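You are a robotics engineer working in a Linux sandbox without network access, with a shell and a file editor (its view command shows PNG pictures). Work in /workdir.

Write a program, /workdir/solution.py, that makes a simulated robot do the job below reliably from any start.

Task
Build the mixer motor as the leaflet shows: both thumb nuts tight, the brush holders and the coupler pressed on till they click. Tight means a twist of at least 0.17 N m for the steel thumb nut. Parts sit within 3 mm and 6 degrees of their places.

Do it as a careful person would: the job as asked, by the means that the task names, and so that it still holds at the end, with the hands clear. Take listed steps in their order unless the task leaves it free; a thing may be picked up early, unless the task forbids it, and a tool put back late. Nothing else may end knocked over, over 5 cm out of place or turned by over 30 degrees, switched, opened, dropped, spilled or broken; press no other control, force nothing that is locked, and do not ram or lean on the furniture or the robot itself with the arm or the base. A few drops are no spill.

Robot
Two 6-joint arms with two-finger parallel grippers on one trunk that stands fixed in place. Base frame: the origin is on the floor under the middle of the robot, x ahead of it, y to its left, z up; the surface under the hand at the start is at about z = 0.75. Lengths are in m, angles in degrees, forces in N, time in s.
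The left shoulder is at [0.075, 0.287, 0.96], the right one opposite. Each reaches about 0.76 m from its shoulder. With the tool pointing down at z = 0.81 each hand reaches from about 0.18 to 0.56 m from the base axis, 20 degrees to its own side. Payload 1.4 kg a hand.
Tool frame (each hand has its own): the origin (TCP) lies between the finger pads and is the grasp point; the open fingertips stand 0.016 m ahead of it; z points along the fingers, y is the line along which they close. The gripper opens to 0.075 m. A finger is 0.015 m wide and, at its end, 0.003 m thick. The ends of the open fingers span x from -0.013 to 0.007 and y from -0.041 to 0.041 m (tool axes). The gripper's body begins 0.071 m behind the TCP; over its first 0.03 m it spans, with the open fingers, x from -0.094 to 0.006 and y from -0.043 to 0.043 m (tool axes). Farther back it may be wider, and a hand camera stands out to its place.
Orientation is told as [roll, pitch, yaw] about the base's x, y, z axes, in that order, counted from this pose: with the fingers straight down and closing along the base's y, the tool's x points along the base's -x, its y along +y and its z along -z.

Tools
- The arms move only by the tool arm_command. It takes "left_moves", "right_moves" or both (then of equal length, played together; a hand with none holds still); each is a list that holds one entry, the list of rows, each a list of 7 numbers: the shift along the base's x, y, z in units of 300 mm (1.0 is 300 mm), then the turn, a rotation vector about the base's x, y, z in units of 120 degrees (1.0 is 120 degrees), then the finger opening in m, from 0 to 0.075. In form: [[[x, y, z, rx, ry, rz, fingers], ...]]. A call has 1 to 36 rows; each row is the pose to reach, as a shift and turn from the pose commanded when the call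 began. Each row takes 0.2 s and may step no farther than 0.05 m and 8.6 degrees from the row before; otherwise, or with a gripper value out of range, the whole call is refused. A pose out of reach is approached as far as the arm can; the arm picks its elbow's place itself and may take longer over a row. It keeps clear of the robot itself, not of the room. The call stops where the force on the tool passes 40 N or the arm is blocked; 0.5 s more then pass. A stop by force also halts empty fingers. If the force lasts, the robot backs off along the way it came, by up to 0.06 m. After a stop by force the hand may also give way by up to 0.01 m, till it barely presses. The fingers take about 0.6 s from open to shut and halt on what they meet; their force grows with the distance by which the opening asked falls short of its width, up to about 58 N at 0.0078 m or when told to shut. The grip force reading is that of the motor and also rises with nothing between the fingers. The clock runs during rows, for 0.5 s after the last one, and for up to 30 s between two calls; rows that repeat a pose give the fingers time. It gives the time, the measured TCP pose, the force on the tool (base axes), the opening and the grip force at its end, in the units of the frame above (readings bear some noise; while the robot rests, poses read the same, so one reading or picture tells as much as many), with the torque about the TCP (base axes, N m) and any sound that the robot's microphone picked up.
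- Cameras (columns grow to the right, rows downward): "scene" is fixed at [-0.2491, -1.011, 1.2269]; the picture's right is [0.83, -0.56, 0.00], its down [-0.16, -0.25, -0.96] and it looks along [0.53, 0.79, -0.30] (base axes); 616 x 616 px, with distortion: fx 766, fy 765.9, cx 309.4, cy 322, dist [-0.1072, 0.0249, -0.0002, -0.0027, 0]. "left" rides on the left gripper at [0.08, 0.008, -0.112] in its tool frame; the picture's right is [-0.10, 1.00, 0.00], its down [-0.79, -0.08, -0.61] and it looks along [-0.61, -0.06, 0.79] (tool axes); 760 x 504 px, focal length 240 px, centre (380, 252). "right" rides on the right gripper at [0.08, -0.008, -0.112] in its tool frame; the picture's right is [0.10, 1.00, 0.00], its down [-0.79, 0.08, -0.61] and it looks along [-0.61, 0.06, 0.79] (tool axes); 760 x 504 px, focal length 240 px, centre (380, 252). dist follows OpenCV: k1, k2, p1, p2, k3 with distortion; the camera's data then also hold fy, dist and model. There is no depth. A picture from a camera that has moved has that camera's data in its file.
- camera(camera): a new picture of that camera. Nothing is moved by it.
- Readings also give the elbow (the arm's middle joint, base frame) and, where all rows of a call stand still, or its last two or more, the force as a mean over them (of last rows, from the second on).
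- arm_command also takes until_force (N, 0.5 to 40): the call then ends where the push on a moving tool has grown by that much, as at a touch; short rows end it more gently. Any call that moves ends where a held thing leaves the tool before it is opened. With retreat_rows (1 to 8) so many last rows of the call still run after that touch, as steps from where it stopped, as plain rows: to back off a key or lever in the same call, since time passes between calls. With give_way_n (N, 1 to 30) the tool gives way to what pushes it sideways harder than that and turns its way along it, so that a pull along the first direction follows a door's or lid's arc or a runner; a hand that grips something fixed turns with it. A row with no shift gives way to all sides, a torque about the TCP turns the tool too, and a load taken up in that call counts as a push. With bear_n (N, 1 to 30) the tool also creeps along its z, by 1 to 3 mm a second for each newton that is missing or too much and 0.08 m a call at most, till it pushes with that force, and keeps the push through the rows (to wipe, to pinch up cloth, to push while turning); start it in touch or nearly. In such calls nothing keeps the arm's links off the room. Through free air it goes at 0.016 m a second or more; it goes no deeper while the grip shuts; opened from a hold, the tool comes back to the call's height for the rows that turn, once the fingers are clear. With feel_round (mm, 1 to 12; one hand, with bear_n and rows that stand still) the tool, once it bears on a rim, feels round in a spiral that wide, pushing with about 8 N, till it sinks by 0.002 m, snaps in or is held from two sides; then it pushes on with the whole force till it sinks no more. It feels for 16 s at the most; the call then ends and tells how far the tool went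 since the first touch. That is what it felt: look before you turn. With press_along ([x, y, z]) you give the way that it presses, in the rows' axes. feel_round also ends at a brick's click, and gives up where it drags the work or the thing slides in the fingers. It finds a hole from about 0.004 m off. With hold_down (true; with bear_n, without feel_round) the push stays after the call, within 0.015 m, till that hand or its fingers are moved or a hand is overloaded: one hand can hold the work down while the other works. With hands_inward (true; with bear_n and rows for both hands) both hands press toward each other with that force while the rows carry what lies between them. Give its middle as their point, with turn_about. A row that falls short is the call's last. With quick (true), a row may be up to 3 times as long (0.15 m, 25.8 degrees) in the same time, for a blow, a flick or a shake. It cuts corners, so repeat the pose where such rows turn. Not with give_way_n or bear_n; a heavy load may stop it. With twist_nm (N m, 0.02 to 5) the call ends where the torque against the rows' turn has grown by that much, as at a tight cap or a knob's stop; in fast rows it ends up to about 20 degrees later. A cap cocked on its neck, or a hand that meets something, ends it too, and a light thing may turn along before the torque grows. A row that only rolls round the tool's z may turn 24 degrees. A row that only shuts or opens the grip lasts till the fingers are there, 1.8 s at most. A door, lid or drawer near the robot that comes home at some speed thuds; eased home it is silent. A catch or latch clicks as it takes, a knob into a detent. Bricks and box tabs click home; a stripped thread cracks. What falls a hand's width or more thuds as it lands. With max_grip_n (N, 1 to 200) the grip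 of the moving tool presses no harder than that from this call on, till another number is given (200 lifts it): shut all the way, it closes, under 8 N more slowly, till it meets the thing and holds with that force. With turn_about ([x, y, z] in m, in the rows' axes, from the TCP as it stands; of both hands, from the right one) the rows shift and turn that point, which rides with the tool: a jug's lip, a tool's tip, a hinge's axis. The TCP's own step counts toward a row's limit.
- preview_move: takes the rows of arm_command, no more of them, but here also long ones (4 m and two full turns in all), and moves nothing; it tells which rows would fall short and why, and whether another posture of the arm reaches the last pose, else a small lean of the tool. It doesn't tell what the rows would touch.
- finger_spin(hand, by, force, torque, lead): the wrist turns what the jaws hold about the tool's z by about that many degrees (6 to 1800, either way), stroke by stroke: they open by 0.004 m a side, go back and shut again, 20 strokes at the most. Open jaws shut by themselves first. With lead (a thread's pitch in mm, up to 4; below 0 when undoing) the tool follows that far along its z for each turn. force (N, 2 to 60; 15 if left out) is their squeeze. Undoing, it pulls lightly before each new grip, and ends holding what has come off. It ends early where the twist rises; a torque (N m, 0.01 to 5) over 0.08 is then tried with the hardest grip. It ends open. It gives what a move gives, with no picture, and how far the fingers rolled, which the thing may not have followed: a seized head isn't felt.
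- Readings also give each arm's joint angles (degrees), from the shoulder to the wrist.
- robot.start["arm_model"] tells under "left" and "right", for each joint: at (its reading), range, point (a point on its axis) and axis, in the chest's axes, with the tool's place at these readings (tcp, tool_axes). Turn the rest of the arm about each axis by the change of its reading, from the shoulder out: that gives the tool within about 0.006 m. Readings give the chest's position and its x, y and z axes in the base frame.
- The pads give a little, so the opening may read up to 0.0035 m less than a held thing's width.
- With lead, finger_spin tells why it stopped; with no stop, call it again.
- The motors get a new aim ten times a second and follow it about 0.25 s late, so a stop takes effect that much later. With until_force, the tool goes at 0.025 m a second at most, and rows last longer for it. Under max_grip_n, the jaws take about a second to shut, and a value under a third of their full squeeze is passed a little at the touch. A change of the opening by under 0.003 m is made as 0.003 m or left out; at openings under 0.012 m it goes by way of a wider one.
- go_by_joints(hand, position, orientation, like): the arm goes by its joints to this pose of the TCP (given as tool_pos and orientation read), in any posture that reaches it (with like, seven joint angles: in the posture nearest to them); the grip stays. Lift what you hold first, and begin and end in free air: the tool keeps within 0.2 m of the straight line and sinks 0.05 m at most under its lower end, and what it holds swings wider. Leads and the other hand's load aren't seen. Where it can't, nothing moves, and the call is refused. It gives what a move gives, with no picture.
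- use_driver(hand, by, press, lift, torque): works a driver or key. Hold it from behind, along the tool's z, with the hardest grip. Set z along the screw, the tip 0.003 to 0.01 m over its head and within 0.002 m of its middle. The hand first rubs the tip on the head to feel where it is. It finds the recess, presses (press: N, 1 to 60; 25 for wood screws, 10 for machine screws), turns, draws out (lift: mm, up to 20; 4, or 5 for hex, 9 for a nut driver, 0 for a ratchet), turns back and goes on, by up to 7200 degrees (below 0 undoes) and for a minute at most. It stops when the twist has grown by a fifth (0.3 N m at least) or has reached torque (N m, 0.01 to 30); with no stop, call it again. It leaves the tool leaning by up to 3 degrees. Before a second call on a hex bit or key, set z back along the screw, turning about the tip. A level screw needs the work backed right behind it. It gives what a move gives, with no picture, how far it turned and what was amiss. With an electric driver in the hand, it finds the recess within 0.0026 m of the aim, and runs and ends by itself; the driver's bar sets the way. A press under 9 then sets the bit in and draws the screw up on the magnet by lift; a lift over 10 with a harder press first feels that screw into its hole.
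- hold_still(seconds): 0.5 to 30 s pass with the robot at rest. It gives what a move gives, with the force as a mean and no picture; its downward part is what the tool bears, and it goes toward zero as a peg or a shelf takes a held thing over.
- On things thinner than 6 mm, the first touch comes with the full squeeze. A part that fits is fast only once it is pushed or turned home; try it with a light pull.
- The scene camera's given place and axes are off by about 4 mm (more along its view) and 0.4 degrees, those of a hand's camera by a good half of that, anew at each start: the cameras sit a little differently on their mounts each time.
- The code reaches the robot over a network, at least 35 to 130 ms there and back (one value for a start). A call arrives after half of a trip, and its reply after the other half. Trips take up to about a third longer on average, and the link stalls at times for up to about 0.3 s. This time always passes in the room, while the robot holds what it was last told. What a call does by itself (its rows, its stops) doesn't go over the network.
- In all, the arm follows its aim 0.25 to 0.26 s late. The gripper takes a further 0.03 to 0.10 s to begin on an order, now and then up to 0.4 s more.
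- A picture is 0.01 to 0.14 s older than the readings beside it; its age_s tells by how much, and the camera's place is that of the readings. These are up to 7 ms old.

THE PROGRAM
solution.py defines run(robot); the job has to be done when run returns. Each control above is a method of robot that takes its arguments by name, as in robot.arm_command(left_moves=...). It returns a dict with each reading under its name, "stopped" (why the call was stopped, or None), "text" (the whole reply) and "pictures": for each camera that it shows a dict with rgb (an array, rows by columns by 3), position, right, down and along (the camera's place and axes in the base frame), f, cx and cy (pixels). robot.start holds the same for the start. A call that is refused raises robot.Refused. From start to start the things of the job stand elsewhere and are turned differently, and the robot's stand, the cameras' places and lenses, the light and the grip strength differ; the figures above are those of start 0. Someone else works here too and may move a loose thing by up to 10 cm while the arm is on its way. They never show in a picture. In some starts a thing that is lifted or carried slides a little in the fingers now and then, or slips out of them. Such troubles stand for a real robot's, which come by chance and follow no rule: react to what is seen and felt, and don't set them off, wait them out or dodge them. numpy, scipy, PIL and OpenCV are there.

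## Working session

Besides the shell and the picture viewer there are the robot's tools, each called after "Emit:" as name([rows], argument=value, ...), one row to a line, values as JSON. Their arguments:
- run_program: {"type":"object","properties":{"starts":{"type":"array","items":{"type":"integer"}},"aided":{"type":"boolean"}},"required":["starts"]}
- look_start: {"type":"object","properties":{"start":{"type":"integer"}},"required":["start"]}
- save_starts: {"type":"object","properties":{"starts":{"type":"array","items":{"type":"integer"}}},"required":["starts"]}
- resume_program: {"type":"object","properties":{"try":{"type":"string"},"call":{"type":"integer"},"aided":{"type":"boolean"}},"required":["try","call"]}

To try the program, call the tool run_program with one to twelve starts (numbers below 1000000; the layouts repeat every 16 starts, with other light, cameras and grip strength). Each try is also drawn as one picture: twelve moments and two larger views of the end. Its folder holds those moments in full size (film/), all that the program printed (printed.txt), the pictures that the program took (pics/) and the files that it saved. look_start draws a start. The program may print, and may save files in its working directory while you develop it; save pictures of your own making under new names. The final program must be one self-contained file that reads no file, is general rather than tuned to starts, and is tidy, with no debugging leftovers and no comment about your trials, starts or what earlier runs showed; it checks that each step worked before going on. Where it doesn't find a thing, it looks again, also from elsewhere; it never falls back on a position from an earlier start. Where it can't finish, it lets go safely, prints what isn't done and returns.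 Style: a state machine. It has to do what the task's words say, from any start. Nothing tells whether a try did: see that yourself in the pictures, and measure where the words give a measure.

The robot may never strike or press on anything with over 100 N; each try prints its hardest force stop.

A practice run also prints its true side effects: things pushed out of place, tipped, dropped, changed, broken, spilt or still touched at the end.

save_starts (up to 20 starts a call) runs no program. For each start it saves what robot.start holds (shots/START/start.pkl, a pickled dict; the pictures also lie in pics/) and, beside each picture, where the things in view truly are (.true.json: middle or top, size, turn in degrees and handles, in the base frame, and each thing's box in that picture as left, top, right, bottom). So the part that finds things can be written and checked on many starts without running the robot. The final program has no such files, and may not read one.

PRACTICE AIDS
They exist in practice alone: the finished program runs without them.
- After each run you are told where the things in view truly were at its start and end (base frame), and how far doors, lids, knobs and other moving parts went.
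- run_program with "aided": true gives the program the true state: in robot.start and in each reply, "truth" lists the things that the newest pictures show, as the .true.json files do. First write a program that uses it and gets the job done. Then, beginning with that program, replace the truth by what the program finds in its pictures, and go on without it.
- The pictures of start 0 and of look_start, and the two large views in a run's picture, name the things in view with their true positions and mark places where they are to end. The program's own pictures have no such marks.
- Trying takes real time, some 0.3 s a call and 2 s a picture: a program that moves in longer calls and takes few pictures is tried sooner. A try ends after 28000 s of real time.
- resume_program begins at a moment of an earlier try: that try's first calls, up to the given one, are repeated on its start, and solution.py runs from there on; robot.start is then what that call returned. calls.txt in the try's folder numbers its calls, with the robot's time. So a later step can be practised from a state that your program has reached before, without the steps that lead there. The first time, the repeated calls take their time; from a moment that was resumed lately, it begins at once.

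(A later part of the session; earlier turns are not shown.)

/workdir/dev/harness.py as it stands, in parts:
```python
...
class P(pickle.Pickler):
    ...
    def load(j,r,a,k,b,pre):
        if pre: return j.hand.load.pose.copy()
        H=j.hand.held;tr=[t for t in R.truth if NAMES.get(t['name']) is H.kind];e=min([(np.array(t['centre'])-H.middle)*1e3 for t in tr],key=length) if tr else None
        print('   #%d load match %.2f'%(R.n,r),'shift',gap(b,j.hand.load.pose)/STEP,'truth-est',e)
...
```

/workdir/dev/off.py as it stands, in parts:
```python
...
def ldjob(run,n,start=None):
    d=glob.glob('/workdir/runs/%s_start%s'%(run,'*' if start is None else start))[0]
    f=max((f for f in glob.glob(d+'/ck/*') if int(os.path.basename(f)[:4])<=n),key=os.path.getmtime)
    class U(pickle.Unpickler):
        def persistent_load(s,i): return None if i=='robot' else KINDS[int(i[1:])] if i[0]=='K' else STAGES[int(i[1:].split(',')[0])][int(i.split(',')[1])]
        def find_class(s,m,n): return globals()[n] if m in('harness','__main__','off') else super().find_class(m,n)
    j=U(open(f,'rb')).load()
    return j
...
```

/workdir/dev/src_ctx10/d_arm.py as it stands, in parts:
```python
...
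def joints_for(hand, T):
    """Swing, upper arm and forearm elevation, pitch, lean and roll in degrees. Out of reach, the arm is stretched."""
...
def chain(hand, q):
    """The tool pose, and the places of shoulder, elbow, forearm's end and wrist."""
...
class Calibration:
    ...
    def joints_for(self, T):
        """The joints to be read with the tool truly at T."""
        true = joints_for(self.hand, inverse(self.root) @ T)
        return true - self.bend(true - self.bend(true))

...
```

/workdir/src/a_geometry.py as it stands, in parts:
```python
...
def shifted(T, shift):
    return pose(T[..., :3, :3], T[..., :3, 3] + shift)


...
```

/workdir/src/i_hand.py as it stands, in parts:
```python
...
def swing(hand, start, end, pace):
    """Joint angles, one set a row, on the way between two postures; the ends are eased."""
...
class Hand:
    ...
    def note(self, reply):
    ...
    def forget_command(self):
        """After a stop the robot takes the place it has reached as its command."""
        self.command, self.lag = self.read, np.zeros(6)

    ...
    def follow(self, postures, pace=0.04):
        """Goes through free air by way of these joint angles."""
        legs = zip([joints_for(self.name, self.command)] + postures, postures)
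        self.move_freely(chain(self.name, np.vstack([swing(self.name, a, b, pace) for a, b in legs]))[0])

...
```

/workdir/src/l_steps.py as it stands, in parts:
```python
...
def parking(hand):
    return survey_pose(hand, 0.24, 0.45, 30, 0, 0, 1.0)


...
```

```bash
cd /workdir; cat dev/mv.py; sed -n '/== #16[0-9] HAUL/,/#192/p' runs/032_start73/out.txt | cut -c1-260 | head -50; python3 dev/mv.py 032 73 170 180;  python3 dev/mv.py 032 73 282 296; grep -n "^18[5-8]\b\|^28[6-8]\b" runs/032_start73/calls.txt | cut -c1-400
```

```text
from off import *
run,s,a,b=sys.argv[1],*map(int,sys.argv[2:5])
for l in pickle.load(open(f'/workdir/runs/{run}_start{s}/moves.pkl','rb')):
    if a<=l['n']<=b:
        qc,qr=joints_for(l['hand'],l['c']),joints_for(l['hand'],l['r'])
        print(l['n'],'%.1f'%l['t'],l['hand'][0],l['state'][:4],'cmd',(l['c'][:3,3]*1e3).round(),'read-cmd',(gap(l['c'],l['r'])[:3]*1e3).round(),'q',qc.round(),'dq',(qr-qc).round(1),'F',l['F'].round())
== #160 HAUL t=199 real=209 cpu=25 
   #163 motor match 0.60 shift [ 2.59 -2.08  0.79 -0.3  -0.13  0.02] part at None None
   #164 fingers 30.0 -> 29.1 0.1
   #171 UNSETTLED look 6
   #171 motor match 0.58 shift [-0.42  0.77 -0.69  0.07  0.09  0.05] part at None None
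   #173 arrive miss [ 0.58 -0.5   0.64  0.01  0.11  0.22]
   #176 arrive miss [-0.62 -0.07  0.85 -0.16 -0.11 -0.17]
   #177 fingers 11.0 -> 19.8 46.7
   #178 work () at 34.89179223932899 miss [  1.72 -23.51   0.26  -3.18  -2.11   1.  ] F [0.2 5.4 0.3]
   #179 work () at 34.814558298931615 miss [  5.14 -28.28   0.34  -4.44  -2.94   1.12] F [-3.7  7.8  0.5]
   #180 work () at 35.78707088385033 miss [  7.14 -32.01  -0.64  -5.24  -3.84   1.12] F [ 4.1  3.5 -0.4]
   #181 work () at 35.92048903412103 miss [ 0.28 -1.99 -0.13 -0.15 -0.58  0.46] F [ 5.1 -3.7  0.6]
   #182 fingers 30.0 -> 30.0 0.1
   #184 motor match 0.51 shift [-1.79  5.07  1.67 -0.01  0.03 -0.05] part at None None
   #185 work () at 82.19049709603996 miss [-1.53  0.12 -1.74  0.41  0.44 -0.09] F [-4.1  3.2 -0.3]
   #186 arm_command {} None ['left hand out of reach, approached as far as the arm can: row 5 (row 5: joint 4 at its end (1 is at the shoulder); short by 0.011 m and 0.0 degrees)']
   #186 work () at 111.87686394272077 miss [-36.28  33.33  29.45   8.36   9.23   0.14] F [ 0.7  1.  -2.6]
   TRUTH frame [0.396, 0.038] -140.0 t0: 
== #186 PLAN t=230 real=234 cpu=25 
== #186 PICK t=230 real=236 cpu=27 bearing right pitch -16 pinch 0 cost 2.3 (array([ 0.41, -0.08,  0.75]), (0, 0)) -> (0, 0, 19)
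   #187 arm_command {} None ['left hand out of reach, approached as far as the arm can: row 4 (row 4: joint 4 at its end (1 is at the shoulder); short by 0.013 m and 1.0 degrees)']
   #189 arm_command {} None ['left hand out of reach, approached as far as the arm can: row 2 (row 2: joint 4 at its end (1 is at the shoulder); short by 0.019 m and 5.0 degrees)']
Setback in PICK: the left hand fell short
== #189 RECOVER t=238 real=242 cpu=27 
== #189 FIND t=238 real=242 cpu=27 
== #189 PLAN t=238 real=242 cpu=27 
== #189 PICK t=238 real=243 cpu=29 bearing right pitch -16 pinch 0 cost 2.3 (array([ 0.41, -0.08,  0.75]), (0, 0)) -> (0, 0, 19)
   #192 SEEN bearing match 0.65 shift [-0.72  0.59  0.01  0.    0.01 -2.57] truth-est [ 0.5  -1.69  0.08]
171 213.7 l HAUL cmd [424.   9. 815.] read-cmd [-1. -1.  2.] q [-42.  37. -14.   6.   0. -33.] dq [-0.2  0.2  0.3  0.2  0.1  0.4] F [ 0. -1.  0.]
172 214.7 l HAUL cmd [424.  10. 808.] read-cmd [-1. -2.  1.] q [-42.  37. -15.   6.  -0. -33.] dq [-0.3  0.3  0.   0.4  0.1  0.1] F [ 5. -2.  1.]
173 215.4 l HAUL cmd [424.  10. 807.] read-cmd [-1. -1.  0.] q [-41.  36. -15.   6.  -0. -33.] dq [-0.2  0.4 -0.3  0.2  0.2 -0. ] F [ 1. -0.  0.]
174 216.4 l HAUL cmd [424.  10. 789.] read-cmd [-1. -1.  3.] q [-41.  35. -18.   6.  -0. -33.] dq [-0.3  0.6  0.2  0.4  0.2 -0. ] F [-3.  2.  1.]
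175 217.3 l HAUL cmd [424.  10. 788.] read-cmd [ 0. -1.  2.] q [-41.  35. -18.   6.  -0. -33.] dq [-0.1  0.   0.4  0.1  0.2  0.1] F [ 3. -3. -0.]
176 218.1 l HAUL cmd [424.  10. 787.] read-cmd [ 0. -1.  1.] q [-41.  35. -19.   6.  -0. -33.] dq [-0.1 -0.2  0.3 -0.   0.2  0.2] F [0. 0. 0.]
177 219.1 l HAUL cmd [424.  10. 787.] read-cmd [-1. -1.  0.] q [-41.  35. -19.   6.  -0. -33.] dq [-0.2 -0.2  0.3 -0.1  0.   0.1] F [ 1. -1. -0.]
178 221.0 l HAUL cmd [412. -24. 787.] read-cmd [-2. 23. -1.] q [-43.  29. -13.   6.  -0.  -7.] dq [ 1.3  0.3 -0.9 -3.7  1.2 -2.4] F [0. 5. 0.]
179 222.0 l HAUL cmd [417. -35. 787.] read-cmd [-5. 28. -1.] q [-44.  25.  -9.   6.  -0.  -6.] dq [ 1.3  0.2 -1.2 -5.2  1.6 -2.4] F [-4.  8.  0.]
180 223.1 l HAUL cmd [420. -41. 787.] read-cmd [-7. 32. -1.] q [-44.  22.  -7.   6.  -0.  -6.] dq [ 1.4 -0.  -1.1 -6.4  1.5 -2.6] F [ 4.  4. -0.]
282 337.5 l PICK cmd [536. 164. 777.] read-cmd [-5. -7.  5.] q [-13.  28. -14.   7.   2.  41.] dq [-0.1 -0.2  1.  -0.9 -2.5 -0.1] F [-2.  1.  1.]
283 338.3 l PICK cmd [536. 165. 776.] read-cmd [-4. -7.  5.] q [-13.  28. -14.   7.   2.  41.] dq [-0.  -0.2  1.2 -0.8 -2.5 -0.2] F [ 1. -0.  1.]
284 339.1 l PICK cmd [535. 164. 776.] read-cmd [-5. -6.  4.] q [-13.  28. -14.   7.   2.  41.] dq [-0.  -0.2  0.8 -1.  -2.5 -0.3] F [ 2. -1. -0.]
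285 340.0 l PICK cmd [535. 164. 776.] read-cmd [-6. -7.  5.] q [-13.  28. -14.   7.   2.  41.] dq [-0.2 -0.2  1.1 -1.2 -2.2 -0.2] F [-0.  2.  0.]
286 341.2 l PICK cmd [535. 164. 814.] read-cmd [-6. -4. -0.] q [-13.  30.  -8.   7.   3.  41.] dq [ 0.1 -1.   0.6 -1.7 -2.4 -0.3] F [-6.  0. -1.]
289 347.6 l BRIN cmd [410.   0. 905.] read-cmd [-17.  14.   4.] q [-42.  38.   6.   6.   0. -11.] dq [-0.2  1.2 -0.6 -4.5  0.1 -0. ] F [ 1. -1.  0.]
291 349.5 l INSE cmd [417.  -9. 818.] read-cmd [-23.  22.   5.] q [-42.  35. -11.   7.  -0. -10.] dq [-0.1  1.  -0.5 -6.7  0.4 -0.2] F [ 4. -3. -1.]
292 350.3 l INSE cmd [423. -15. 817.] read-cmd [-25.  22.   4.] q [-42.  35. -11.   9.  -0. -10.] dq [-0.2  1.1 -0.5 -7.1  0.5 -0.4] F [ 1. -1.  0.]
293 351.1 l INSE cmd [428. -19. 816.] read-cmd [-24.  22.   4.] q [-42.  34. -11.  11.  -0. -10.] dq [-0.2  0.9 -0.3 -7.   0.5 -0.3] F [-1.  1.  0.]
294 351.9 l INSE cmd [430. -21. 816.] read-cmd [-24.  22.   3.] q [-42.  34. -11.  11.  -0. -10.] dq [-0.2  0.8 -0.2 -7.1  0.5 -0.4] F [ 1. -1.  0.]
296 357.0 l INSE cmd [434. -22. 801.] read-cmd [-24.  20.  10.] q [-41.  33. -14.  12.  -1. -10.] dq [-0.4  1.2  1.  -6.8  0.6 -0.2] F [-1. -1.  3.]
185:185 228.1 s arm_command
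186:186 229.8 s arm_command
187:187 233.1 s arm_command
188:188 236.7 s arm_command
286:286 341.2 s arm_command
287:287 345.4 s arm_command
288:288 346.4 s arm_command
```

```bash
cd /workdir; cat > dev/cfg.py <<'EOF'
def hook(job,R):
    h=job.hands['left'];h.opening=.03
    def raw(rows,tag):
        st=gap(h.command,rows);r=R.arm_command(left_moves=[np.c_[st/ROW_UNITS,np.full(len(rows),.03)].tolist()]);h.note(r)
        print(tag,'t %.1f'%r['t'],'read',h.read[:3,3]*1e3,h.joints,r['left_joint angles'],[l for l in r['text'].split('\n') if l.strip() and not l.startswith(STD)])
    for q0,rise,n in (([-42,37,12,-1,0,-9],.012,5),([-42,37,12,-1,0,-9],.012,10),([-20,40,18,10,0,-9],.03,3),([-20,40,18,10,0,-9],.006,12)):
        h.follow([np.array([0,80,0,0,0,0.])]);h.forget_command() if 0 else 0
        h.follow([np.array(q0,float)]);print('\nat',h.read[:3,3]*1e3,h.joints,'cmd',h.command[:3,3]*1e3,joints_for('left',h.command))
        rows=shifted(h.command,np.arange(1,n+1)[:,None]*rise*UP);print(np.c_[rows[:,2,3]*1e3,joints_for('left',rows)[:,1:3]].T)
        raw(rows,'up')
        for k in range(3): raw(h.command[None],'hold')
        h.forget_command()
    return True
EOF
```

```text
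(no output)
```

Emit:
run_program(starts=[73], aided=true)

```text
start 73: the program ran to its end; ended at 6 s after 3 calls; force stops 0; side effects: none; picture: runs/033_start73/film.png
truly, at the start (base frame, m): motor frame middle [0.525, -0.003, 0.804], turned 180.0 degrees; ball bearing middle [0.41, -0.077, 0.755], turned 44.0 degrees; ball bearing middle [0.38, 0.135, 0.755], turned -65.0 degrees; long brass pillar middle [0.615, -0.352, 0.769], turned 138.0 degrees; short blue pillar middle [0.407, -0.023, 0.76], turned -90.0 degrees; long brass pillar middle [0.479, -0.365, 0.769], turned 57.0 degrees; short blue pillar middle [0.34, -0.064, 0.76], turned -29.0 degrees; stator middle [0.354, 0.395, 0.766], turned 14.0 degrees; armature middle [0.348, -0.205, 0.811], turned -38.0 degrees; bearing bridge middle [0.54, 0.269, 0.756], turned -104.0 degrees; cooling fan middle [0.373, 0.274, 0.759], turned -12.0 degrees; brush holder middle [0.512, 0.086, 0.758], turned -17.0 degrees; steel thumb nut middle [0.475, -0.292, 0.757], turned -76.0 degrees; brush holder middle [0.584, 0.132, 0.758], turned -46.0 degrees; steel thumb nut middle [0.604, -0.237, 0.757], turned -1.0 degrees; black coupler middle [0.594, 0.37, 0.759], turned 50.0 degrees
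truly, at the end (base frame, m): motor frame middle [0.525, -0.003, 0.804], turned 180.0 degrees; ball bearing middle [0.41, -0.077, 0.755], turned 44.0 degrees; ball bearing middle [0.38, 0.135, 0.755], turned -65.0 degrees; long brass pillar middle [0.615, -0.352, 0.769], turned 138.0 degrees; short blue pillar middle [0.407, -0.023, 0.76], turned -90.0 degrees; long brass pillar middle [0.479, -0.365, 0.769], turned 57.0 degrees; short blue pillar middle [0.34, -0.064, 0.76], turned -29.0 degrees; stator middle [0.354, 0.395, 0.766], turned 14.0 degrees; armature middle [0.348, -0.205, 0.811], turned -38.0 degrees; bearing bridge middle [0.54, 0.269, 0.756], turned -104.0 degrees; cooling fan middle [0.373, 0.274, 0.759], turned -12.0 degrees; brush holder middle [0.512, 0.086, 0.758], turned -17.0 degrees; steel thumb nut middle [0.475, -0.292, 0.757], turned -76.0 degrees; brush holder middle [0.584, 0.132, 0.758], turned -46.0 degrees; steel thumb nut middle [0.604, -0.237, 0.757], turned -1.0 degrees; black coupler middle [0.594, 0.37, 0.759], turned 50.0 degrees
t):
  File "/workdir/dev/harness.py", line 120, in run
    if cfg.get('hook') and cfg['hook'](job,R): break
                           ~~~~~~~~~~~^^^^^^^
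  File "<string>", line 8, in hook
  File "/workdir/src/i_hand.py", line 140, in follow
    self.move_freely(chain(self.name, np.vstack([swing(self.name, a, b, pace) for a, b in legs]))[0])
    ~~~~~~~~~~~~~~~~^^^^^^^^^^^^^^^^^^^^^^^^^^^^^^^^^^^^^^^^^^^^^^^^^^^^^^^^^^^^^^^^^^^^^^^^^^^^^^^^^
  File "/workdir/src/i_hand.py", line 134, in move_freely
    raise Setback(f"the {self.name} hand fell short")
harness.Setback: the left hand fell short

end State.SURVEY left 15 t 5.8 calls 3 real 2
```

```bash
cd /workdir; grep -v "^   #" runs/033_start73/out.txt | cut -c1-420
```

```text
== #0 SURVEY t=0 real=0 cpu=0 
Traceback (most recent call last):
  File "/workdir/dev/harness.py", line 120, in run
    if cfg.get('hook') and cfg['hook'](job,R): break
                           ~~~~~~~~~~~^^^^^^^
  File "<string>", line 8, in hook
  File "/workdir/src/i_hand.py", line 140, in follow
    self.move_freely(chain(self.name, np.vstack([swing(self.name, a, b, pace) for a, b in legs]))[0])
    ~~~~~~~~~~~~~~~~^^^^^^^^^^^^^^^^^^^^^^^^^^^^^^^^^^^^^^^^^^^^^^^^^^^^^^^^^^^^^^^^^^^^^^^^^^^^^^^^^
  File "/workdir/src/i_hand.py", line 134, in move_freely
    raise Setback(f"the {self.name} hand fell short")
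harness.Setback: the left hand fell short
```

```bash
cd /workdir; python3 - <<'EOF'
s=open('dev/cfg.py').read()
s=s.replace("    def raw(","    for x in job.hands.values(): x.opening=.03;x.follow([joints_for(x.name,parking(x.name))])\n    def raw(").replace("h.follow([np.array([0,80,0,0,0,0.])]);h.forget_command() if 0 else 0","h.follow([np.array([0,70,10,0,0,0.])])")
open('dev/cfg.py','w').write(s)
EOF
```

```text
(no output)
```

Emit:
run_program(starts=[73], aided=true)

```text
start 73: the program ran to its end; ended at 10 s after 5 calls; force stops 0; side effects: none; picture: runs/034_start73/film.png
truly, at the start (base frame, m): motor frame middle [0.525, -0.003, 0.804], turned 180.0 degrees; ball bearing middle [0.41, -0.077, 0.755], turned 44.0 degrees; ball bearing middle [0.38, 0.135, 0.755], turned -65.0 degrees; long brass pillar middle [0.615, -0.352, 0.769], turned 138.0 degrees; short blue pillar middle [0.407, -0.023, 0.76], turned -90.0 degrees; long brass pillar middle [0.479, -0.365, 0.769], turned 57.0 degrees; short blue pillar middle [0.34, -0.064, 0.76], turned -29.0 degrees; stator middle [0.354, 0.395, 0.766], turned 14.0 degrees; armature middle [0.348, -0.205, 0.811], turned -38.0 degrees; bearing bridge middle [0.54, 0.269, 0.756], turned -104.0 degrees; cooling fan middle [0.373, 0.274, 0.759], turned -12.0 degrees; brush holder middle [0.512, 0.086, 0.758], turned -17.0 degrees; steel thumb nut middle [0.475, -0.292, 0.757], turned -76.0 degrees; brush holder middle [0.584, 0.132, 0.758], turned -46.0 degrees; steel thumb nut middle [0.604, -0.237, 0.757], turned -1.0 degrees; black coupler middle [0.594, 0.37, 0.759], turned 50.0 degrees
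truly, at the end (base frame, m): motor frame middle [0.525, -0.003, 0.804], turned 180.0 degrees; ball bearing middle [0.41, -0.077, 0.755], turned 44.0 degrees; ball bearing middle [0.38, 0.135, 0.755], turned -65.0 degrees; long brass pillar middle [0.615, -0.352, 0.769], turned 138.0 degrees; short blue pillar middle [0.407, -0.023, 0.76], turned -90.0 degrees; long brass pillar middle [0.479, -0.365, 0.769], turned 57.0 degrees; short blue pillar middle [0.34, -0.064, 0.76], turned -29.0 degrees; stator middle [0.354, 0.395, 0.766], turned 14.0 degrees; armature middle [0.348, -0.205, 0.811], turned -38.0 degrees; bearing bridge middle [0.54, 0.269, 0.756], turned -104.0 degrees; cooling fan middle [0.373, 0.274, 0.759], turned -12.0 degrees; brush holder middle [0.512, 0.086, 0.758], turned -17.0 degrees; steel thumb nut middle [0.475, -0.292, 0.757], turned -76.0 degrees; brush holder middle [0.584, 0.132, 0.758], turned -46.0 degrees; steel thumb nut middle [0.604, -0.237, 0.757], turned -1.0 degrees; black coupler middle [0.594, 0.37, 0.759], turned 50.0 degrees
t):
  File "/workdir/dev/harness.py", line 120, in run
    if cfg.get('hook') and cfg['hook'](job,R): break
                           ~~~~~~~~~~~^^^^^^^
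  File "<string>", line 9, in hook
  File "/workdir/src/i_hand.py", line 140, in follow
    self.move_freely(chain(self.name, np.vstack([swing(self.name, a, b, pace) for a, b in legs]))[0])
    ~~~~~~~~~~~~~~~~^^^^^^^^^^^^^^^^^^^^^^^^^^^^^^^^^^^^^^^^^^^^^^^^^^^^^^^^^^^^^^^^^^^^^^^^^^^^^^^^^
  File "/workdir/src/i_hand.py", line 134, in move_freely
    raise Setback(f"the {self.name} hand fell short")
harness.Setback: the left hand fell short

end State.SURVEY left 15 t 10.3 calls 5 real 5
```

```bash
cd /workdir; grep -v "^   #" runs/034_start73/out.txt | cut -c1-420
```

```text
== #0 SURVEY t=0 real=0 cpu=0 
Traceback (most recent call last):
  File "/workdir/dev/harness.py", line 120, in run
    if cfg.get('hook') and cfg['hook'](job,R): break
                           ~~~~~~~~~~~^^^^^^^
  File "<string>", line 9, in hook
  File "/workdir/src/i_hand.py", line 140, in follow
    self.move_freely(chain(self.name, np.vstack([swing(self.name, a, b, pace) for a, b in legs]))[0])
    ~~~~~~~~~~~~~~~~^^^^^^^^^^^^^^^^^^^^^^^^^^^^^^^^^^^^^^^^^^^^^^^^^^^^^^^^^^^^^^^^^^^^^^^^^^^^^^^^^
  File "/workdir/src/i_hand.py", line 134, in move_freely
    raise Setback(f"the {self.name} hand fell short")
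harness.Setback: the left hand fell short
```

```bash
cd /workdir; grep "^   #" runs/034_start73/out.txt | cut -c1-420; python3 dev/mv.py 034 73 0 10; cat runs/034_start73/calls.txt; python3 dev/mv.py 032 73 160 171
```

```text
1 3.0 l SURV cmd [ 240.  450. 1000.] read-cmd [ 1. -1.  0.] q [38. 89.  4.  0. -0. -8.] dq [-0.5 -0.2 -0.  -0.1  0.3  0.4] F [ 0. -1. -0.]
2 4.8 r SURV cmd [ 240. -450. 1000.] read-cmd [0. 1. 0.] q [-38.  89.   4.   0.  -0.   8.] dq [ 0.3  0.  -0.  -0.1 -0.1  0.1] F [-1.  1. -0.]
3 6.8 l SURV cmd [ 375.  300. 1012.] read-cmd [12.  1. -2.] q [ 0. 70. 10.  0.  0.  0.] dq [ 0.1 -0.1  0.1  2.8  0.1  0.1] F [-4.  0. -3.]
4 9.3 l SURV cmd [384.  17. 932.] read-cmd [ 23. -20.  -3.] q [-42.  37.  12.  -1.   0.  -9.] dq [ 0.1  1.7 -1.1  8.2  0.   0.3] F [-1.  1. -1.]
5 10.3 l SURV cmd [408.  -2. 929.] read-cmd [ 5. -4. -1.] q [-42.  39.  11.   7.   0.  -9.] dq [ 0.  -0.7  0.4  1.   0.1 -0. ] F [ 5. -4.  1.]
1 3.0 s arm_command
2 4.8 s arm_command
3 6.8 s arm_command
4 9.3 s arm_command
5 10.3 s arm_command
160 199.4 r HAUL cmd [418.  32. 898.] read-cmd [-2.  1. -4.] q [  34.   50.   -9.    9.   11. -105.] dq [ 0.2 -0.3 -0.6 -0.4 -0.  -0.2] F [-1. -0. -0.]
161 203.7 r HAUL cmd [ 239. -456. 1000.] read-cmd [1. 2. 1.] q [-40.  90.   4.   2.   1.  10.] dq [ 0.1  0.2  0.3  0.2  0.4 -0.2] F [ 2. -1.  1.]
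162 208.8 l HAUL cmd [421.  10. 885.] read-cmd [-1.  0. -2.] q [-42.  40.  -1.   6.   0. -33.] dq [-0.1 -0.4 -0.1 -0.3  0.1  0.3] F [ 4. -3.  1.]
164 209.7 l HAUL cmd [421.  10. 885.] read-cmd [-0. -0. -1.] q [-42.  40.  -1.   6.   0. -33.] dq [ 0.  -0.5  0.1 -0.4 -0.1  0.2] F [-1. -0. -0.]
165 211.1 l HAUL cmd [424.   9. 815.] read-cmd [-1. -1.  2.] q [-42.  37. -14.   6.   0. -33.] dq [-0.1  0.1  0.4  0.1  0.1  0.4] F [-3.  2.  0.]
167 212.0 l HAUL cmd [424.   9. 815.] read-cmd [-1. -1.  2.] q [-42.  37. -14.   6.   0. -33.] dq [-0.2  0.2  0.3  0.2  0.1  0.4] F [-1. -0.  1.]
169 212.8 l HAUL cmd [424.   9. 815.] read-cmd [-1. -1.  2.] q [-42.  37. -14.   6.   0. -33.] dq [-0.2  0.2  0.3  0.2  0.1  0.4] F [-0. -1. -1.]
171 213.7 l HAUL cmd [424.   9. 815.] read-cmd [-1. -1.  2.] q [-42.  37. -14.   6.   0. -33.] dq [-0.2  0.2  0.3  0.2  0.1  0.4] F [ 0. -1.  0.]
```

```bash
cd /workdir/dev; cat > t17.py <<'EOF'
from off import *
st=pickle.load(open(glob.glob('/workdir/shots/*/start.pkl')[0],'rb'))
for j in st['arm_model']['left']['joints'] if isinstance(st['arm_model']['left'],dict) and 'joints' in st['arm_model']['left'] else [st['arm_model']['left']]: print(j)
for run in ('029','030','032'):
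  for d in sorted(glob.glob(f'/workdir/runs/{run}_start*')):
    s=int(d.split('start')[-1]);j=ldjob(run,150,s);M=pickle.load(open(d+'/moves.pkl','rb'));txt=''
    for h in SIDES:
        L=[l for l in M if l['hand']==h];qc=joints_for(h,np.array([l['c'] for l in L]));qr=joints_for(h,np.array([l['r'] for l in L]))
        w=lambda q:76.24+q[:,2]-q[:,3]
        txt+=' %s off %s max cmd %.1f read %.1f |'%(h[0],j.calibrations[h].values[:6].round(1),w(qc).max(),w(qr).max())
    print(s,txt)
EOF
python3 t17.py
```

```text
{'at': [29.31, 13.14, 0.0, 82.42, 85.17, 89.73, 29.02], 'range': [[-148.0, 173.0], [-88.0, 118.0], [0.0, 0.0], [2.0, 175.0], [-88.0, 88.0], [2.0, 178.0], [-118.0, 118.0]], 'point': [[0.06, 0.3, -0.0409], [0.0774, 0.2902, 0.0], [0.0774, 0.2902, 0.0], [0.1298, 0.2608, 0.2571], [0.3474, 0.1386, 0.2931], [0.3811, 0.1197, 0.2186], [0.3462, 0.1391, 0.1838]], 'axis': [[0.0, 0.0, -1.0], [0.4896, 0.872, 0.0], [0.0, 0.0, 0.0], [0.4896, 0.872, 0.0], [0.4896, 0.872, 0.0], [0.8719, -0.4895, -0.0127], [0.0134, -0.0021, 0.9999]], 'slides': [False, False, False, False, False, False, False], 'tcp': [0.3004, 0.1396, 0.0534], 'tool_axes': [[-0.9999, 0.0051, 0.0135], [0.0051, 1.0, 0.002], [-0.0134, 0.0021, -0.9999]]}
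48  l off [-0.2 -0.2 -0.3  0.8  1.5  0.3] max cmd 82.9 read 82.8 | r off [ 0.3  0.4 -0.2 -2.3 -1.9 -0.4] max cmd 80.0 read 80.5 |
49  l off [-0.1  0.2 -0.  -0.8 -0.1 -2.4] max cmd 84.8 read 84.3 | r off [ 0.  -0.2 -0.7 -3.3  0.2  3.8] max cmd 80.0 read 80.2 |
50  l off [-0.  -0.4 -0.2  1.9 -0.  -1. ] max cmd 87.3 read 87.9 | r off [ 0.3  0.   0.  -0.3 -1.6  0.5] max cmd 80.0 read 80.4 |
51  l off [-0.   0.8  0.2  3.6 -0.5  4.8] max cmd 84.5 read 84.4 | r off [ 0.1 -0.  -0.4  2.5 -0.4 -0.9] max cmd 91.3 read 87.9 |
52  l off [-0.   0.1  0.2  1.2  0.4  0.4] max cmd 81.3 read 81.9 | r off [-0.2 -0.1 -0.6 -1.8  1.1  4.8] max cmd 80.0 read 79.9 |
53  l off [-0.  -0.1 -0.1 -0.1 -0.1 -0.4] max cmd 82.8 read 81.8 | r off [-0.1 -0.3  0.   2.1  0.6 -2.7] max cmd 81.8 read 82.0 |
54  l off [-0.3 -0.   0.1  0.5  2.2 -2.9] max cmd 86.3 read 86.0 | r off [ 0.2 -0.2  0.  -4.1 -0.9 -0.8] max cmd 80.0 read 80.3 |
58  l off [-0.2 -0.7 -0.1  0.6  1.2 -0.2] max cmd 80.7 read 80.8 | r off [ 0.  -0.2 -0.2 -1.9  0.4 -1.9] max cmd 80.0 read 80.0 |
55  l off [-0.  -0.2 -0.3 -3.4  0.1  1. ] max cmd 81.3 read 80.5 | r off [-0.1  0.1 -0.4 -1.   0.2  1.4] max cmd 80.0 read 80.2 |
56  l off [ 0.3  0.1  0.   2.  -2.2 -0.6] max cmd 86.3 read 85.8 | r off [ 0.1 -0.6  0.1  0.7 -1.2  0.9] max cmd 80.6 read 80.9 |
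57  l off [-0.1  0.4 -0.6 -5.4 -0.6  2.9] max cmd 80.0 read 80.2 | r off [ 0.2 -0.1  0.  -2.1 -1.3 -1. ] max cmd 80.0 read 80.2 |
59  l off [-0.3  0.1 -0.1  2.2  2.3  3.6] max cmd 83.0 read 82.9 | r off [ 0.2  0.1  0.  -1.1 -1.  -2.5] max cmd 80.0 read 80.0 |
60  l off [ 0.2 -0.1 -0.1 -1.9 -2.  -0.6] max cmd 80.0 read 80.3 | r off [ 0.2 -0.1 -0.1 -1.  -0.4 -1.9] max cmd 80.0 read 80.0 |
61  l off [ 0.3 -0.2 -0.6 -0.1 -2.1  0.6] max cmd 80.0 read 80.2 | r off [-0.3 -0.1 -0.2 -2.4  2.  -2.3] max cmd 80.0 read 79.9 |
62  l off [ 0.   0.4 -0.3 -1.5 -0.3 -3.8] max cmd 80.0 read 79.9 | r off [ 0.4 -0.   0.2  3.  -2.6 -1.4] max cmd 83.2 read 83.6 |
63  l off [-0.   0.2 -0.2 -0.6 -0.1 -1.4] max cmd 83.0 read 84.1 | r off [ 0.  -0.2 -0.  -1.2 -0.7  2.8] max cmd 80.0 read 79.8 |
72  l off [ 0.2  0.2 -0.1  2.2 -2.2 -0.6] max cmd 83.0 read 82.9 | r off [ 0.1 -0.5  0.1  0.6 -1.2  0.9] max cmd 80.6 read 80.7 |
73  l off [-0.1  0.3 -0.5 -5.5 -0.6  2.8] max cmd 85.2 read 85.2 | r off [ 0.3  0.1 -0.4 -1.8 -1.3 -0.9] max cmd 80.0 read 80.0 |
74  l off [-0.2 -0.7 -0.5  1.1  1.2 -0.3] max cmd 80.7 read 80.8 | r off [-0.  -0.3  0.  -1.9  0.4 -1.7] max cmd 80.0 read 79.9 |
75  l off [-0.3  0.3  0.1  1.9  2.3  3.6] max cmd 82.2 read 82.3 | r off [ 0.2 -0.2 -0.1 -0.8 -1.  -2.4] max cmd 80.0 read 80.0 |
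76  l off [ 0.2 -0.4 -0.1 -1.7 -2.  -0.5] max cmd 80.0 read 80.4 | r off [ 0.1  0.  -0.1 -1.1 -0.4 -2. ] max cmd 80.0 read 80.1 |
77  l off [ 0.3 -0.2 -0.8  0.1 -2.2  0.7] max cmd 80.1 read 80.4 | r off [-0.3 -0.1 -0.2 -2.6  2.1 -2.5] max cmd 80.0 read 80.4 |
78  l off [ 0.   0.5 -0.4 -1.4 -0.3 -4. ] max cmd 80.0 read 79.9 | r off [ 0.4  0.1  0.   3.1 -2.6 -1.4] max cmd 83.2 read 83.9 |
79  l off [-0.1 -0.2 -0.2 -0.5 -0.  -1.5] max cmd 80.0 read 80.1 | r off [-0.  -0.2 -0.2 -1.1 -0.7  2.7] max cmd 80.0 read 80.0 |
```

```bash
cd /workdir; cat > dev/cfg.py <<'EOF'
def hook(job,R):
    h=job.hands['left'];h.opening=.03
    for x in job.hands.values(): x.opening=.03;x.follow([joints_for(x.name,parking(x.name))])
    def raw(rows,tag):
        st=gap(h.command,rows);r=R.arm_command(left_moves=[np.c_[st/ROW_UNITS,np.full(len(rows),.03)].tolist()]);h.note(r)
        print(tag,'t %.1f'%r['t'],'read',(h.read[:3,3]*1e3).round(),h.joints.round(1),r['left_joint angles'],[l for l in r['text'].split('\n') if l.strip() and not l.startswith(STD)])
    def go(q):
        C=chain('left',swing('left',joints_for('left',h.command),np.array(q,float),.04))[0];raw(C,'go %s'%q);h.command=C[-1]
    for q0,rise,n in (([-42,37,12,-1,0,-9],.012,3),([-42,37,6,6,0,-9],.012,10),([-20,40,5,10,0,-9],.03,5),([-20,40,5,10,0,-9],.006,22)):
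        print();go([0,70,0,5,0,0]);raw(h.command[None],'hold');h.forget_command();go(q0)
        for k in range(2): raw(h.command[None],'hold')
        rows=shifted(h.command,np.arange(1,n+1)[:,None]*rise*UP);print(np.c_[rows[:,2,3]*1e3,joints_for('left',rows)[:,1:3]].T.round())
        raw(rows,'up')
        for k in range(3): raw(h.command[None],'hold')
        h.forget_command()
    return True
EOF
```

```text
(no output)
```

Emit:
run_program(starts=[73], aided=true)

```text
start 73: the program ran to its end; ended at 49 s after 38 calls; force stops 0; side effects: none; picture: runs/035_start73/film.png
truly, at the start (base frame, m): motor frame middle [0.525, -0.003, 0.804], turned 180.0 degrees; ball bearing middle [0.41, -0.077, 0.755], turned 44.0 degrees; ball bearing middle [0.38, 0.135, 0.755], turned -65.0 degrees; long brass pillar middle [0.615, -0.352, 0.769], turned 138.0 degrees; short blue pillar middle [0.407, -0.023, 0.76], turned -90.0 degrees; long brass pillar middle [0.479, -0.365, 0.769], turned 57.0 degrees; short blue pillar middle [0.34, -0.064, 0.76], turned -29.0 degrees; stator middle [0.354, 0.395, 0.766], turned 14.0 degrees; armature middle [0.348, -0.205, 0.811], turned -38.0 degrees; bearing bridge middle [0.54, 0.269, 0.756], turned -104.0 degrees; cooling fan middle [0.373, 0.274, 0.759], turned -12.0 degrees; brush holder middle [0.512, 0.086, 0.758], turned -17.0 degrees; steel thumb nut middle [0.475, -0.292, 0.757], turned -76.0 degrees; brush holder middle [0.584, 0.132, 0.758], turned -46.0 degrees; steel thumb nut middle [0.604, -0.237, 0.757], turned -1.0 degrees; black coupler middle [0.594, 0.37, 0.759], turned 50.0 degrees
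truly, at the end (base frame, m): motor frame middle [0.525, -0.003, 0.804], turned 180.0 degrees; ball bearing middle [0.41, -0.077, 0.755], turned 44.0 degrees; ball bearing middle [0.38, 0.135, 0.755], turned -65.0 degrees; long brass pillar middle [0.615, -0.352, 0.769], turned 138.0 degrees; short blue pillar middle [0.407, -0.023, 0.76], turned -90.0 degrees; long brass pillar middle [0.479, -0.365, 0.769], turned 57.0 degrees; short blue pillar middle [0.34, -0.064, 0.76], turned -29.0 degrees; stator middle [0.354, 0.395, 0.766], turned 14.0 degrees; armature middle [0.348, -0.205, 0.811], turned -38.0 degrees; bearing bridge middle [0.54, 0.269, 0.756], turned -104.0 degrees; cooling fan middle [0.373, 0.274, 0.759], turned -12.0 degrees; brush holder middle [0.512, 0.086, 0.758], turned -17.0 degrees; steel thumb nut middle [0.475, -0.292, 0.757], turned -76.0 degrees; brush holder middle [0.584, 0.132, 0.758], turned -46.0 degrees; steel thumb nut middle [0.604, -0.237, 0.757], turned -1.0 degrees; black coupler middle [0.594, 0.37, 0.759], turned 50.0 degrees
end State.SURVEY left 15 t 48.9 calls 38 real 24
```

```bash
cd /workdir; grep -v "^   #" runs/035_start73/out.txt | cut -c1-420
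```

```text
== #0 SURVEY t=0 real=0 cpu=0 

go [0, 70, 0, 5, 0, 0] t 6.9 read [401. 300. 965.] [-0.  69.9  0.2  5.2  0.1  0. ] [0.1, 20.1, 0.0, 83.5, 71.2, 90.1, 0.1] ["left joints allow a turn about the tool's z of: [120.0, -120.0]"]
hold t 7.7 read [401. 300. 966.] [-0.1 69.9  0.2  5.2  0.1  0.2] [0.0, 20.1, 0.0, 83.5, 71.2, 90.1, 0.1] ["left joints allow a turn about the tool's z of: [120.0, -120.0]"]
go [-42, 37, 12, -1, 0, -9] t 10.3 read [407.  -2. 925.] [-41.9  38.3  10.3   6.6  -0.   -9. ] [41.9, 51.8, 0.0, 41.6, 80.0, 90.0, -9.0] ["left joints allow a turn about the tool's z of: [110.0, 0.0]"]
hold t 11.1 read [404.  -1. 923.] [-42.   38.2   9.9   6.   -0.   -8.9] [42.0, 51.8, 0.0, 42.2, 80.1, 89.9, -8.9] ["left joints allow a turn about the tool's z of: [110.0, 0.0]"]
hold t 11.8 read [404.  -1. 923.] [-42.   38.2   9.9   6.   -0.   -8.9] [42.0, 51.7, 0.0, 42.2, 80.1, 89.9, -8.9] ["left joints allow a turn about the tool's z of: [110.0, 0.0]"]
[[944. 956. 968.]
 [ 35.  32.  28.]
 [ 16.  22.  28.]]
up t 12.6 read [404.  -1. 923.] [-42.   38.4   9.7   6.1  -0.   -8.9] [42.0, 51.7, 0.0, 42.2, 80.1, 89.9, -8.9] ['left hand out of reach, approached as far as the arm can: row 1 (row 1: joint 4 at its end (1 is at the shoulder); short by 0.013 m and 0.0 degrees)', "left joints allow a turn about the tool's z of: [110.0, -130.0]"]
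hold t 13.4 read [404.  -1. 923.] [-42.   38.4   9.7   6.1  -0.   -8.9] [42.0, 51.7, 0.0, 42.2, 80.1, 89.9, -8.9] ["left joints allow a turn about the tool's z of: [110.0, -130.0]"]
hold t 14.2 read [404.  -2. 923.] [-42.   38.4   9.8   6.1  -0.   -8.9] [42.0, 51.7, 0.0, 42.2, 80.1, 89.9, -8.9] ["left joints allow a turn about the tool's z of: [110.0, -130.0]"]
hold t 15.0 read [404.  -2. 923.] [-42.   38.4   9.8   6.1  -0.   -8.9] [42.0, 51.7, 0.0, 42.2, 80.1, 89.9, -8.9] ["left joints allow a turn about the tool's z of: [110.0, -130.0]"]

go [0, 70, 0, 5, 0, 0] t 17.6 read [377. 320. 970.] [ 3.5 68.2  0.7 -2.1 -0.9 -4. ] [-3.4, 21.8, 0.0, 81.1, 79.1, 89.2, -4.0] ["left joints allow a turn about the tool's z of: [120.0, -120.0]"]
hold t 18.3 read [377. 320. 970.] [ 3.5 68.2  0.7 -2.1 -0.9 -4.1] [-3.4, 21.9, 0.0, 81.1, 79.1, 89.2, -4.0] ["left joints allow a turn about the tool's z of: [120.0, -120.0]"]
go [-42, 37, 6, 6, 0, -9] t 21.2 read [411.  -5. 905.] [-41.7  37.    6.9   6.4  -0.3  -8.5] [41.7, 53.0, 0.0, 44.0, 76.6, 89.8, -8.6] ["left joints allow a turn about the tool's z of: [110.0, -130.0]"]
hold t 22.0 read [411.  -5. 904.] [-41.7  36.9   6.8   6.2  -0.2  -8.5] [41.7, 53.0, 0.0, 44.0, 76.7, 89.8, -8.6] ["left joints allow a turn about the tool's z of: [110.0, -130.0]"]
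hold t 22.8 read [411.  -5. 904.] [-41.7  36.9   6.8   6.2  -0.2  -8.5] [41.7, 53.0, 0.0, 44.0, 76.7, 89.8, -8.6] ["left joints allow a turn about the tool's z of: [110.0, -130.0]"]
[[ 914.  926.  938.  950.  962.  974.  986.  998. 1010. 1022.]
 [  36.   35.   33.   27.   28.   29.   30.   31.   32.   33.]
 [   9.   13.   18.   27.   28.   29.   30.   31.   32.   33.]]
up t 24.3 read [444. -37. 944.] [-42.   34.3  17.8  18.    0.   -8.6] [41.9, 55.8, 0.0, 30.0, 76.2, 90.0, -8.6] ['left hand out of reach, approached as far as the arm can: row 4 (row 4: joint 4 at its end (1 is at the shoulder); short by 0.012 m and 0.0 degrees)', "left joints allow a turn about the tool's z of: [110.0, -130.0]"]
hold t 25.1 read [443. -35. 940.] [-41.9  33.9  17.3  17.   -0.1  -8.6] [41.9, 56.0, 0.0, 30.6, 76.4, 89.9, -8.6] ["left joints allow a turn about the tool's z of: [110.0, -130.0]"]
hold t 25.8 read [443. -35. 940.] [-41.9  34.1  17.   17.1  -0.   -8.6] [41.9, 56.0, 0.0, 30.6, 76.4, 89.9, -8.6] ["left joints allow a turn about the tool's z of: [110.0, -130.0]"]
hold t 26.6 read [443. -35. 940.] [-41.9  34.1  17.   17.1  -0.   -8.6] [41.9, 56.0, 0.0, 30.6, 76.4, 89.9, -8.6] ["left joints allow a turn about the tool's z of: [110.0, -130.0]"]

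go [0, 70, 0, 5, 0, 0] t 29.4 read [364. 330. 963.] [ 5.4 67.1 -1.4 -6.2 -1.  -6.1] [-5.4, 23.0, 0.0, 82.1, 81.2, 88.9, -6.0] ["left joints allow a turn about the tool's z of: [110.0, -130.0]"]
hold t 30.2 read [364. 330. 963.] [ 5.4 67.1 -1.4 -6.2 -1.  -6.1] [-5.4, 23.0, 0.0, 82.1, 81.2, 88.9, -6.0] ["left joints allow a turn about the tool's z of: [110.0, -130.0]"]
go [-20, 40, 5, 10, 0, -9] t 32.4 read [510. 145. 912.] [-19.8  40.4   5.8  11.1  -0.2  -8.5] [19.8, 49.6, 0.0, 48.4, 71.0, 89.9, -8.5] ["left joints allow a turn about the tool's z of: [110.0, -130.0]"]
hold t 33.1 read [510. 145. 912.] [-19.8  40.3   5.8  11.1  -0.2  -8.5] [19.8, 49.6, 0.0, 48.4, 71.0, 89.8, -8.5] ["left joints allow a turn about the tool's z of: [110.0, -130.0]"]
hold t 33.9 read [510. 145. 912.] [-19.8  40.3   5.8  11.1  -0.2  -8.5] [19.8, 49.6, 0.0, 48.4, 71.0, 89.9, -8.5] ["left joints allow a turn about the tool's z of: [110.0, -130.0]"]
[[ 937.  967.  997. 1027. 1057.]
 [  38.   29.   32.   34.   37.]
 [  14.   29.   32.   34.   37.]]
up t 34.9 read [556. 128. 975.] [-19.8  35.8  22.8  24.1  -0.1  -8.6] [19.8, 54.1, 0.0, 27.0, 74.9, 89.8, -8.6] ['left hand out of reach, approached as far as the arm can: row 2 (row 2: joint 4 at its end (1 is at the shoulder); short by 0.01 m and 0.0 degrees)', "left joints allow a turn about the tool's z of: [110.0, -130.0]"]
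hold t 35.7 read [577. 120. 978.] [-19.8  34.6  23.1  28.9  -0.1  -8.6] [19.8, 55.4, 0.0, 25.3, 70.4, 89.8, -8.6] ["left joints allow a turn about the tool's z of: [110.0, -130.0]"]
hold t 36.5 read [578. 121. 977.] [-19.8  35.1  22.5  29.   -0.2  -8.6] [19.8, 54.8, 0.0, 26.6, 69.6, 89.8, -8.6] ["left joints allow a turn about the tool's z of: [110.0, -130.0]"]
hold t 37.2 read [567. 124. 954.] [-19.8  35.2  18.   24.7  -0.1  -8.6] [19.8, 54.8, 0.0, 31.0, 69.6, 89.8, -8.6] ["left joints allow a turn about the tool's z of: [110.0, -130.0]"]

go [0, 70, 0, 5, 0, 0] t 39.4 read [359. 322. 961.] [ 4.3 68.1 -2.3 -6.5 -1.4 -5. ] [-4.2, 21.9, 0.0, 84.2, 80.3, 88.6, -5.0] ["left joints allow a turn about the tool's z of: [120.0, -130.0]"]
hold t 40.2 read [346. 320. 972.] [ 4.2 69.8 -0.8 -8.1 -1.4 -4.9] [-4.2, 20.1, 0.0, 84.4, 83.5, 88.6, -4.9] ["left joints allow a turn about the tool's z of: [120.0, -130.0]"]
go [-20, 40, 5, 10, 0, -9] t 42.4 read [502. 146. 908.] [-19.9  40.6   4.5   9.3  -0.1  -8.4] [19.9, 49.4, 0.0, 49.9, 71.5, 89.9, -8.4] ["left joints allow a turn about the tool's z of: [110.0, -130.0]"]
hold t 43.2 read [502. 146. 908.] [-19.9  40.6   4.5   9.3  -0.1  -8.4] [19.9, 49.4, 0.0, 49.9, 71.5, 89.9, -8.4] ["left joints allow a turn about the tool's z of: [110.0, -130.0]"]
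hold t 43.9 read [502. 146. 908.] [-19.9  40.6   4.5   9.3  -0.1  -8.4] [19.9, 49.4, 0.0, 49.9, 71.5, 89.9, -8.4] ["left joints allow a turn about the tool's z of: [110.0, -130.0]"]
[[ 913.  919.  925.  931.  937.  943.  949.  955.  961.  967.  973.  979.  985.  991.  997. 1003. 1009. 1015. 1021. 1027. 1033. 1039.]
 [  40.   39.   39.   39.   38.   37.   36.   34.   31.   29.   30.   30.   31.   31.   32.   32.   33.   33.   34.   34.   35.   36.]
 [   7.    8.   10.   12.   14.   16.   18.   21.   26.   29.   30.   30.   31.   31.   32.   32.   33.   33.   34.   34.   35.   36.]]
up t 46.5 read [566. 123. 976.] [-20.1  36.4  21.7  26.6   0.1  -8.5] [20.1, 53.7, 0.0, 28.2, 71.4, 90.1, -8.4] ['left hand out of reach, approached as far as the arm can: row 10 (row 10: joint 4 at its end (1 is at the shoulder); short by 0.007 m and 0.0 degrees)', "left joints allow a turn about the tool's z of: [110.0, -130.0]"]
hold t 47.3 read [564. 123. 972.] [-20.1  36.4  21.1  26.1   0.1  -8.4] [20.1, 53.8, 0.0, 28.7, 71.4, 90.1, -8.4] ["left joints allow a turn about the tool's z of: [110.0, -130.0]"]
hold t 48.1 read [562. 124. 967.] [-20.1  36.2  20.3  25.1   0.1  -8.4] [20.1, 53.8, 0.0, 29.7, 71.4, 90.1, -8.4] ["left joints allow a turn about the tool's z of: [110.0, -130.0]"]
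hold t 48.9 read [562. 124. 967.] [-20.1  36.2  20.3  25.1   0.1  -8.4] [20.1, 53.8, 0.0, 29.7, 71.4, 90.1, -8.4] ["left joints allow a turn about the tool's z of: [110.0, -130.0]"]
```

```bash
cd /workdir; cat > dev/cfg.py <<'EOF'
def hook(job,R):
    h=job.hands['left'];h.opening=.03
    for x in job.hands.values(): x.opening=.03;x.follow([joints_for(x.name,parking(x.name))])
    def raw(rows,tag):
        st=gap(h.command,rows);r=R.arm_command(left_moves=[np.c_[st/ROW_UNITS,np.full(len(rows),.03)].tolist()]);h.note(r)
        print(tag,'t %.1f'%r['t'],'dq',(h.joints-joints_for('left',rows[-1])).round(1),r['left_joint angles'][3:5],h.force,r['left_torque'],[l[40:] for l in r['text'].split('\n') if l.strip() and not l.startswith(STD) and 'allow' not in l])
    def go(q):
        C=chain('left',swing('left',joints_for('left',h.command),np.array(q,float),.04))[0];raw(C,'go %s'%q);h.command=C[-1]
    go([0,70,0,5,0,0])
    for fore,pitch in ((5,10),(12,5),(15,10),(18,10),(18,20),(22,20),(22,14),(24,30)):
        go([-20,45,0,15,0,-9]);go([-20,38,fore,pitch,0,-9]);raw(h.command[None],'   hold')
    return True
EOF
```

```text
(no output)
```

Emit:
run_program(starts=[73,72], aided=true)

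```text
start 73: the program ran to its end; ended at 35 s after 27 calls; force stops 0; side effects: none; picture: runs/036_start73/film.png
truly, at the start (base frame, m): motor frame middle [0.525, -0.003, 0.804], turned 180.0 degrees; ball bearing middle [0.41, -0.077, 0.755], turned 44.0 degrees; ball bearing middle [0.38, 0.135, 0.755], turned -65.0 degrees; long brass pillar middle [0.615, -0.352, 0.769], turned 138.0 degrees; short blue pillar middle [0.407, -0.023, 0.76], turned -90.0 degrees; long brass pillar middle [0.479, -0.365, 0.769], turned 57.0 degrees; short blue pillar middle [0.34, -0.064, 0.76], turned -29.0 degrees; stator middle [0.354, 0.395, 0.766], turned 14.0 degrees; armature middle [0.348, -0.205, 0.811], turned -38.0 degrees; bearing bridge middle [0.54, 0.269, 0.756], turned -104.0 degrees; cooling fan middle [0.373, 0.274, 0.759], turned -12.0 degrees; brush holder middle [0.512, 0.086, 0.758], turned -17.0 degrees; steel thumb nut middle [0.475, -0.292, 0.757], turned -76.0 degrees; brush holder middle [0.584, 0.132, 0.758], turned -46.0 degrees; steel thumb nut middle [0.604, -0.237, 0.757], turned -1.0 degrees; black coupler middle [0.594, 0.37, 0.759], turned 50.0 degrees
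truly, at the end (base frame, m): motor frame middle [0.525, -0.003, 0.804], turned 180.0 degrees; ball bearing middle [0.41, -0.077, 0.755], turned 44.0 degrees; ball bearing middle [0.38, 0.135, 0.755], turned -65.0 degrees; long brass pillar middle [0.615, -0.352, 0.769], turned 138.0 degrees; short blue pillar middle [0.407, -0.023, 0.76], turned -90.0 degrees; long brass pillar middle [0.479, -0.365, 0.769], turned 57.0 degrees; short blue pillar middle [0.34, -0.064, 0.76], turned -29.0 degrees; stator middle [0.354, 0.395, 0.766], turned 14.0 degrees; armature middle [0.348, -0.205, 0.811], turned -38.0 degrees; bearing bridge middle [0.54, 0.269, 0.756], turned -104.0 degrees; cooling fan middle [0.373, 0.274, 0.759], turned -12.0 degrees; brush holder middle [0.512, 0.086, 0.758], turned -17.0 degrees; steel thumb nut middle [0.475, -0.292, 0.757], turned -76.0 degrees; brush holder middle [0.584, 0.132, 0.758], turned -46.0 degrees; steel thumb nut middle [0.604, -0.237, 0.757], turned -1.0 degrees; black coupler middle [0.594, 0.37, 0.759], turned 50.0 degrees
end State.SURVEY left 15 t 34.8 calls 27 real 22

start 72: the program ran to its end; ended at 36 s after 27 calls; force stops 0; side effects: none; picture: runs/036_start72/film.png
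truly, at the start (base frame, m): motor frame middle [0.457, 0.093, 0.804], turned -1.0 degrees; ball bearing middle [0.275, 0.144, 0.755], turned -81.0 degrees; ball bearing middle [0.277, 0.278, 0.755], turned 145.0 degrees; long brass pillar middle [0.363, -0.06, 0.769], turned -92.0 degrees; short blue pillar middle [0.355, 0.11, 0.76], turned 33.0 degrees; long brass pillar middle [0.319, -0.1, 0.769], turned 34.0 degrees; short blue pillar middle [0.454, -0.043, 0.76], turned -79.0 degrees; stator middle [0.498, 0.392, 0.766], turned -62.0 degrees; armature middle [0.381, -0.111, 0.811], turned 146.0 degrees; bearing bridge middle [0.384, 0.237, 0.756], turned -113.0 degrees; cooling fan middle [0.486, 0.278, 0.759], turned -78.0 degrees; brush holder middle [0.317, 0.038, 0.758], turned -142.0 degrees; steel thumb nut middle [0.512, -0.343, 0.757], turned 37.0 degrees; brush holder middle [0.551, -0.188, 0.758], turned -178.0 degrees; steel thumb nut middle [0.398, 0.01, 0.757], turned 118.0 degrees; black coupler middle [0.343, 0.394, 0.759], turned 19.0 degrees
truly, at the end (base frame, m): motor frame middle [0.457, 0.093, 0.804], turned -1.0 degrees; ball bearing middle [0.275, 0.144, 0.755], turned -81.0 degrees; ball bearing middle [0.277, 0.278, 0.755], turned 145.0 degrees; long brass pillar middle [0.363, -0.06, 0.769], turned -92.0 degrees; short blue pillar middle [0.355, 0.11, 0.76], turned 33.0 degrees; long brass pillar middle [0.319, -0.1, 0.769], turned 34.0 degrees; short blue pillar middle [0.454, -0.043, 0.76], turned -79.0 degrees; stator middle [0.498, 0.392, 0.766], turned -62.0 degrees; armature middle [0.381, -0.111, 0.811], turned 146.0 degrees; bearing bridge middle [0.384, 0.237, 0.756], turned -113.0 degrees; cooling fan middle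 [0.486, 0.278, 0.759], turned -78.0 degrees; brush holder middle [0.317, 0.038, 0.758], turned -142.0 degrees; steel thumb nut middle [0.512, -0.343, 0.757], turned 37.0 degrees; brush holder middle [0.551, -0.188, 0.758], turned -178.0 degrees; steel thumb nut middle [0.398, 0.01, 0.757], turned 118.0 degrees; black coupler middle [0.343, 0.394, 0.759], turned 19.0 degrees
end State.SURVEY left 15 t 35.6 calls 27 real 22
```

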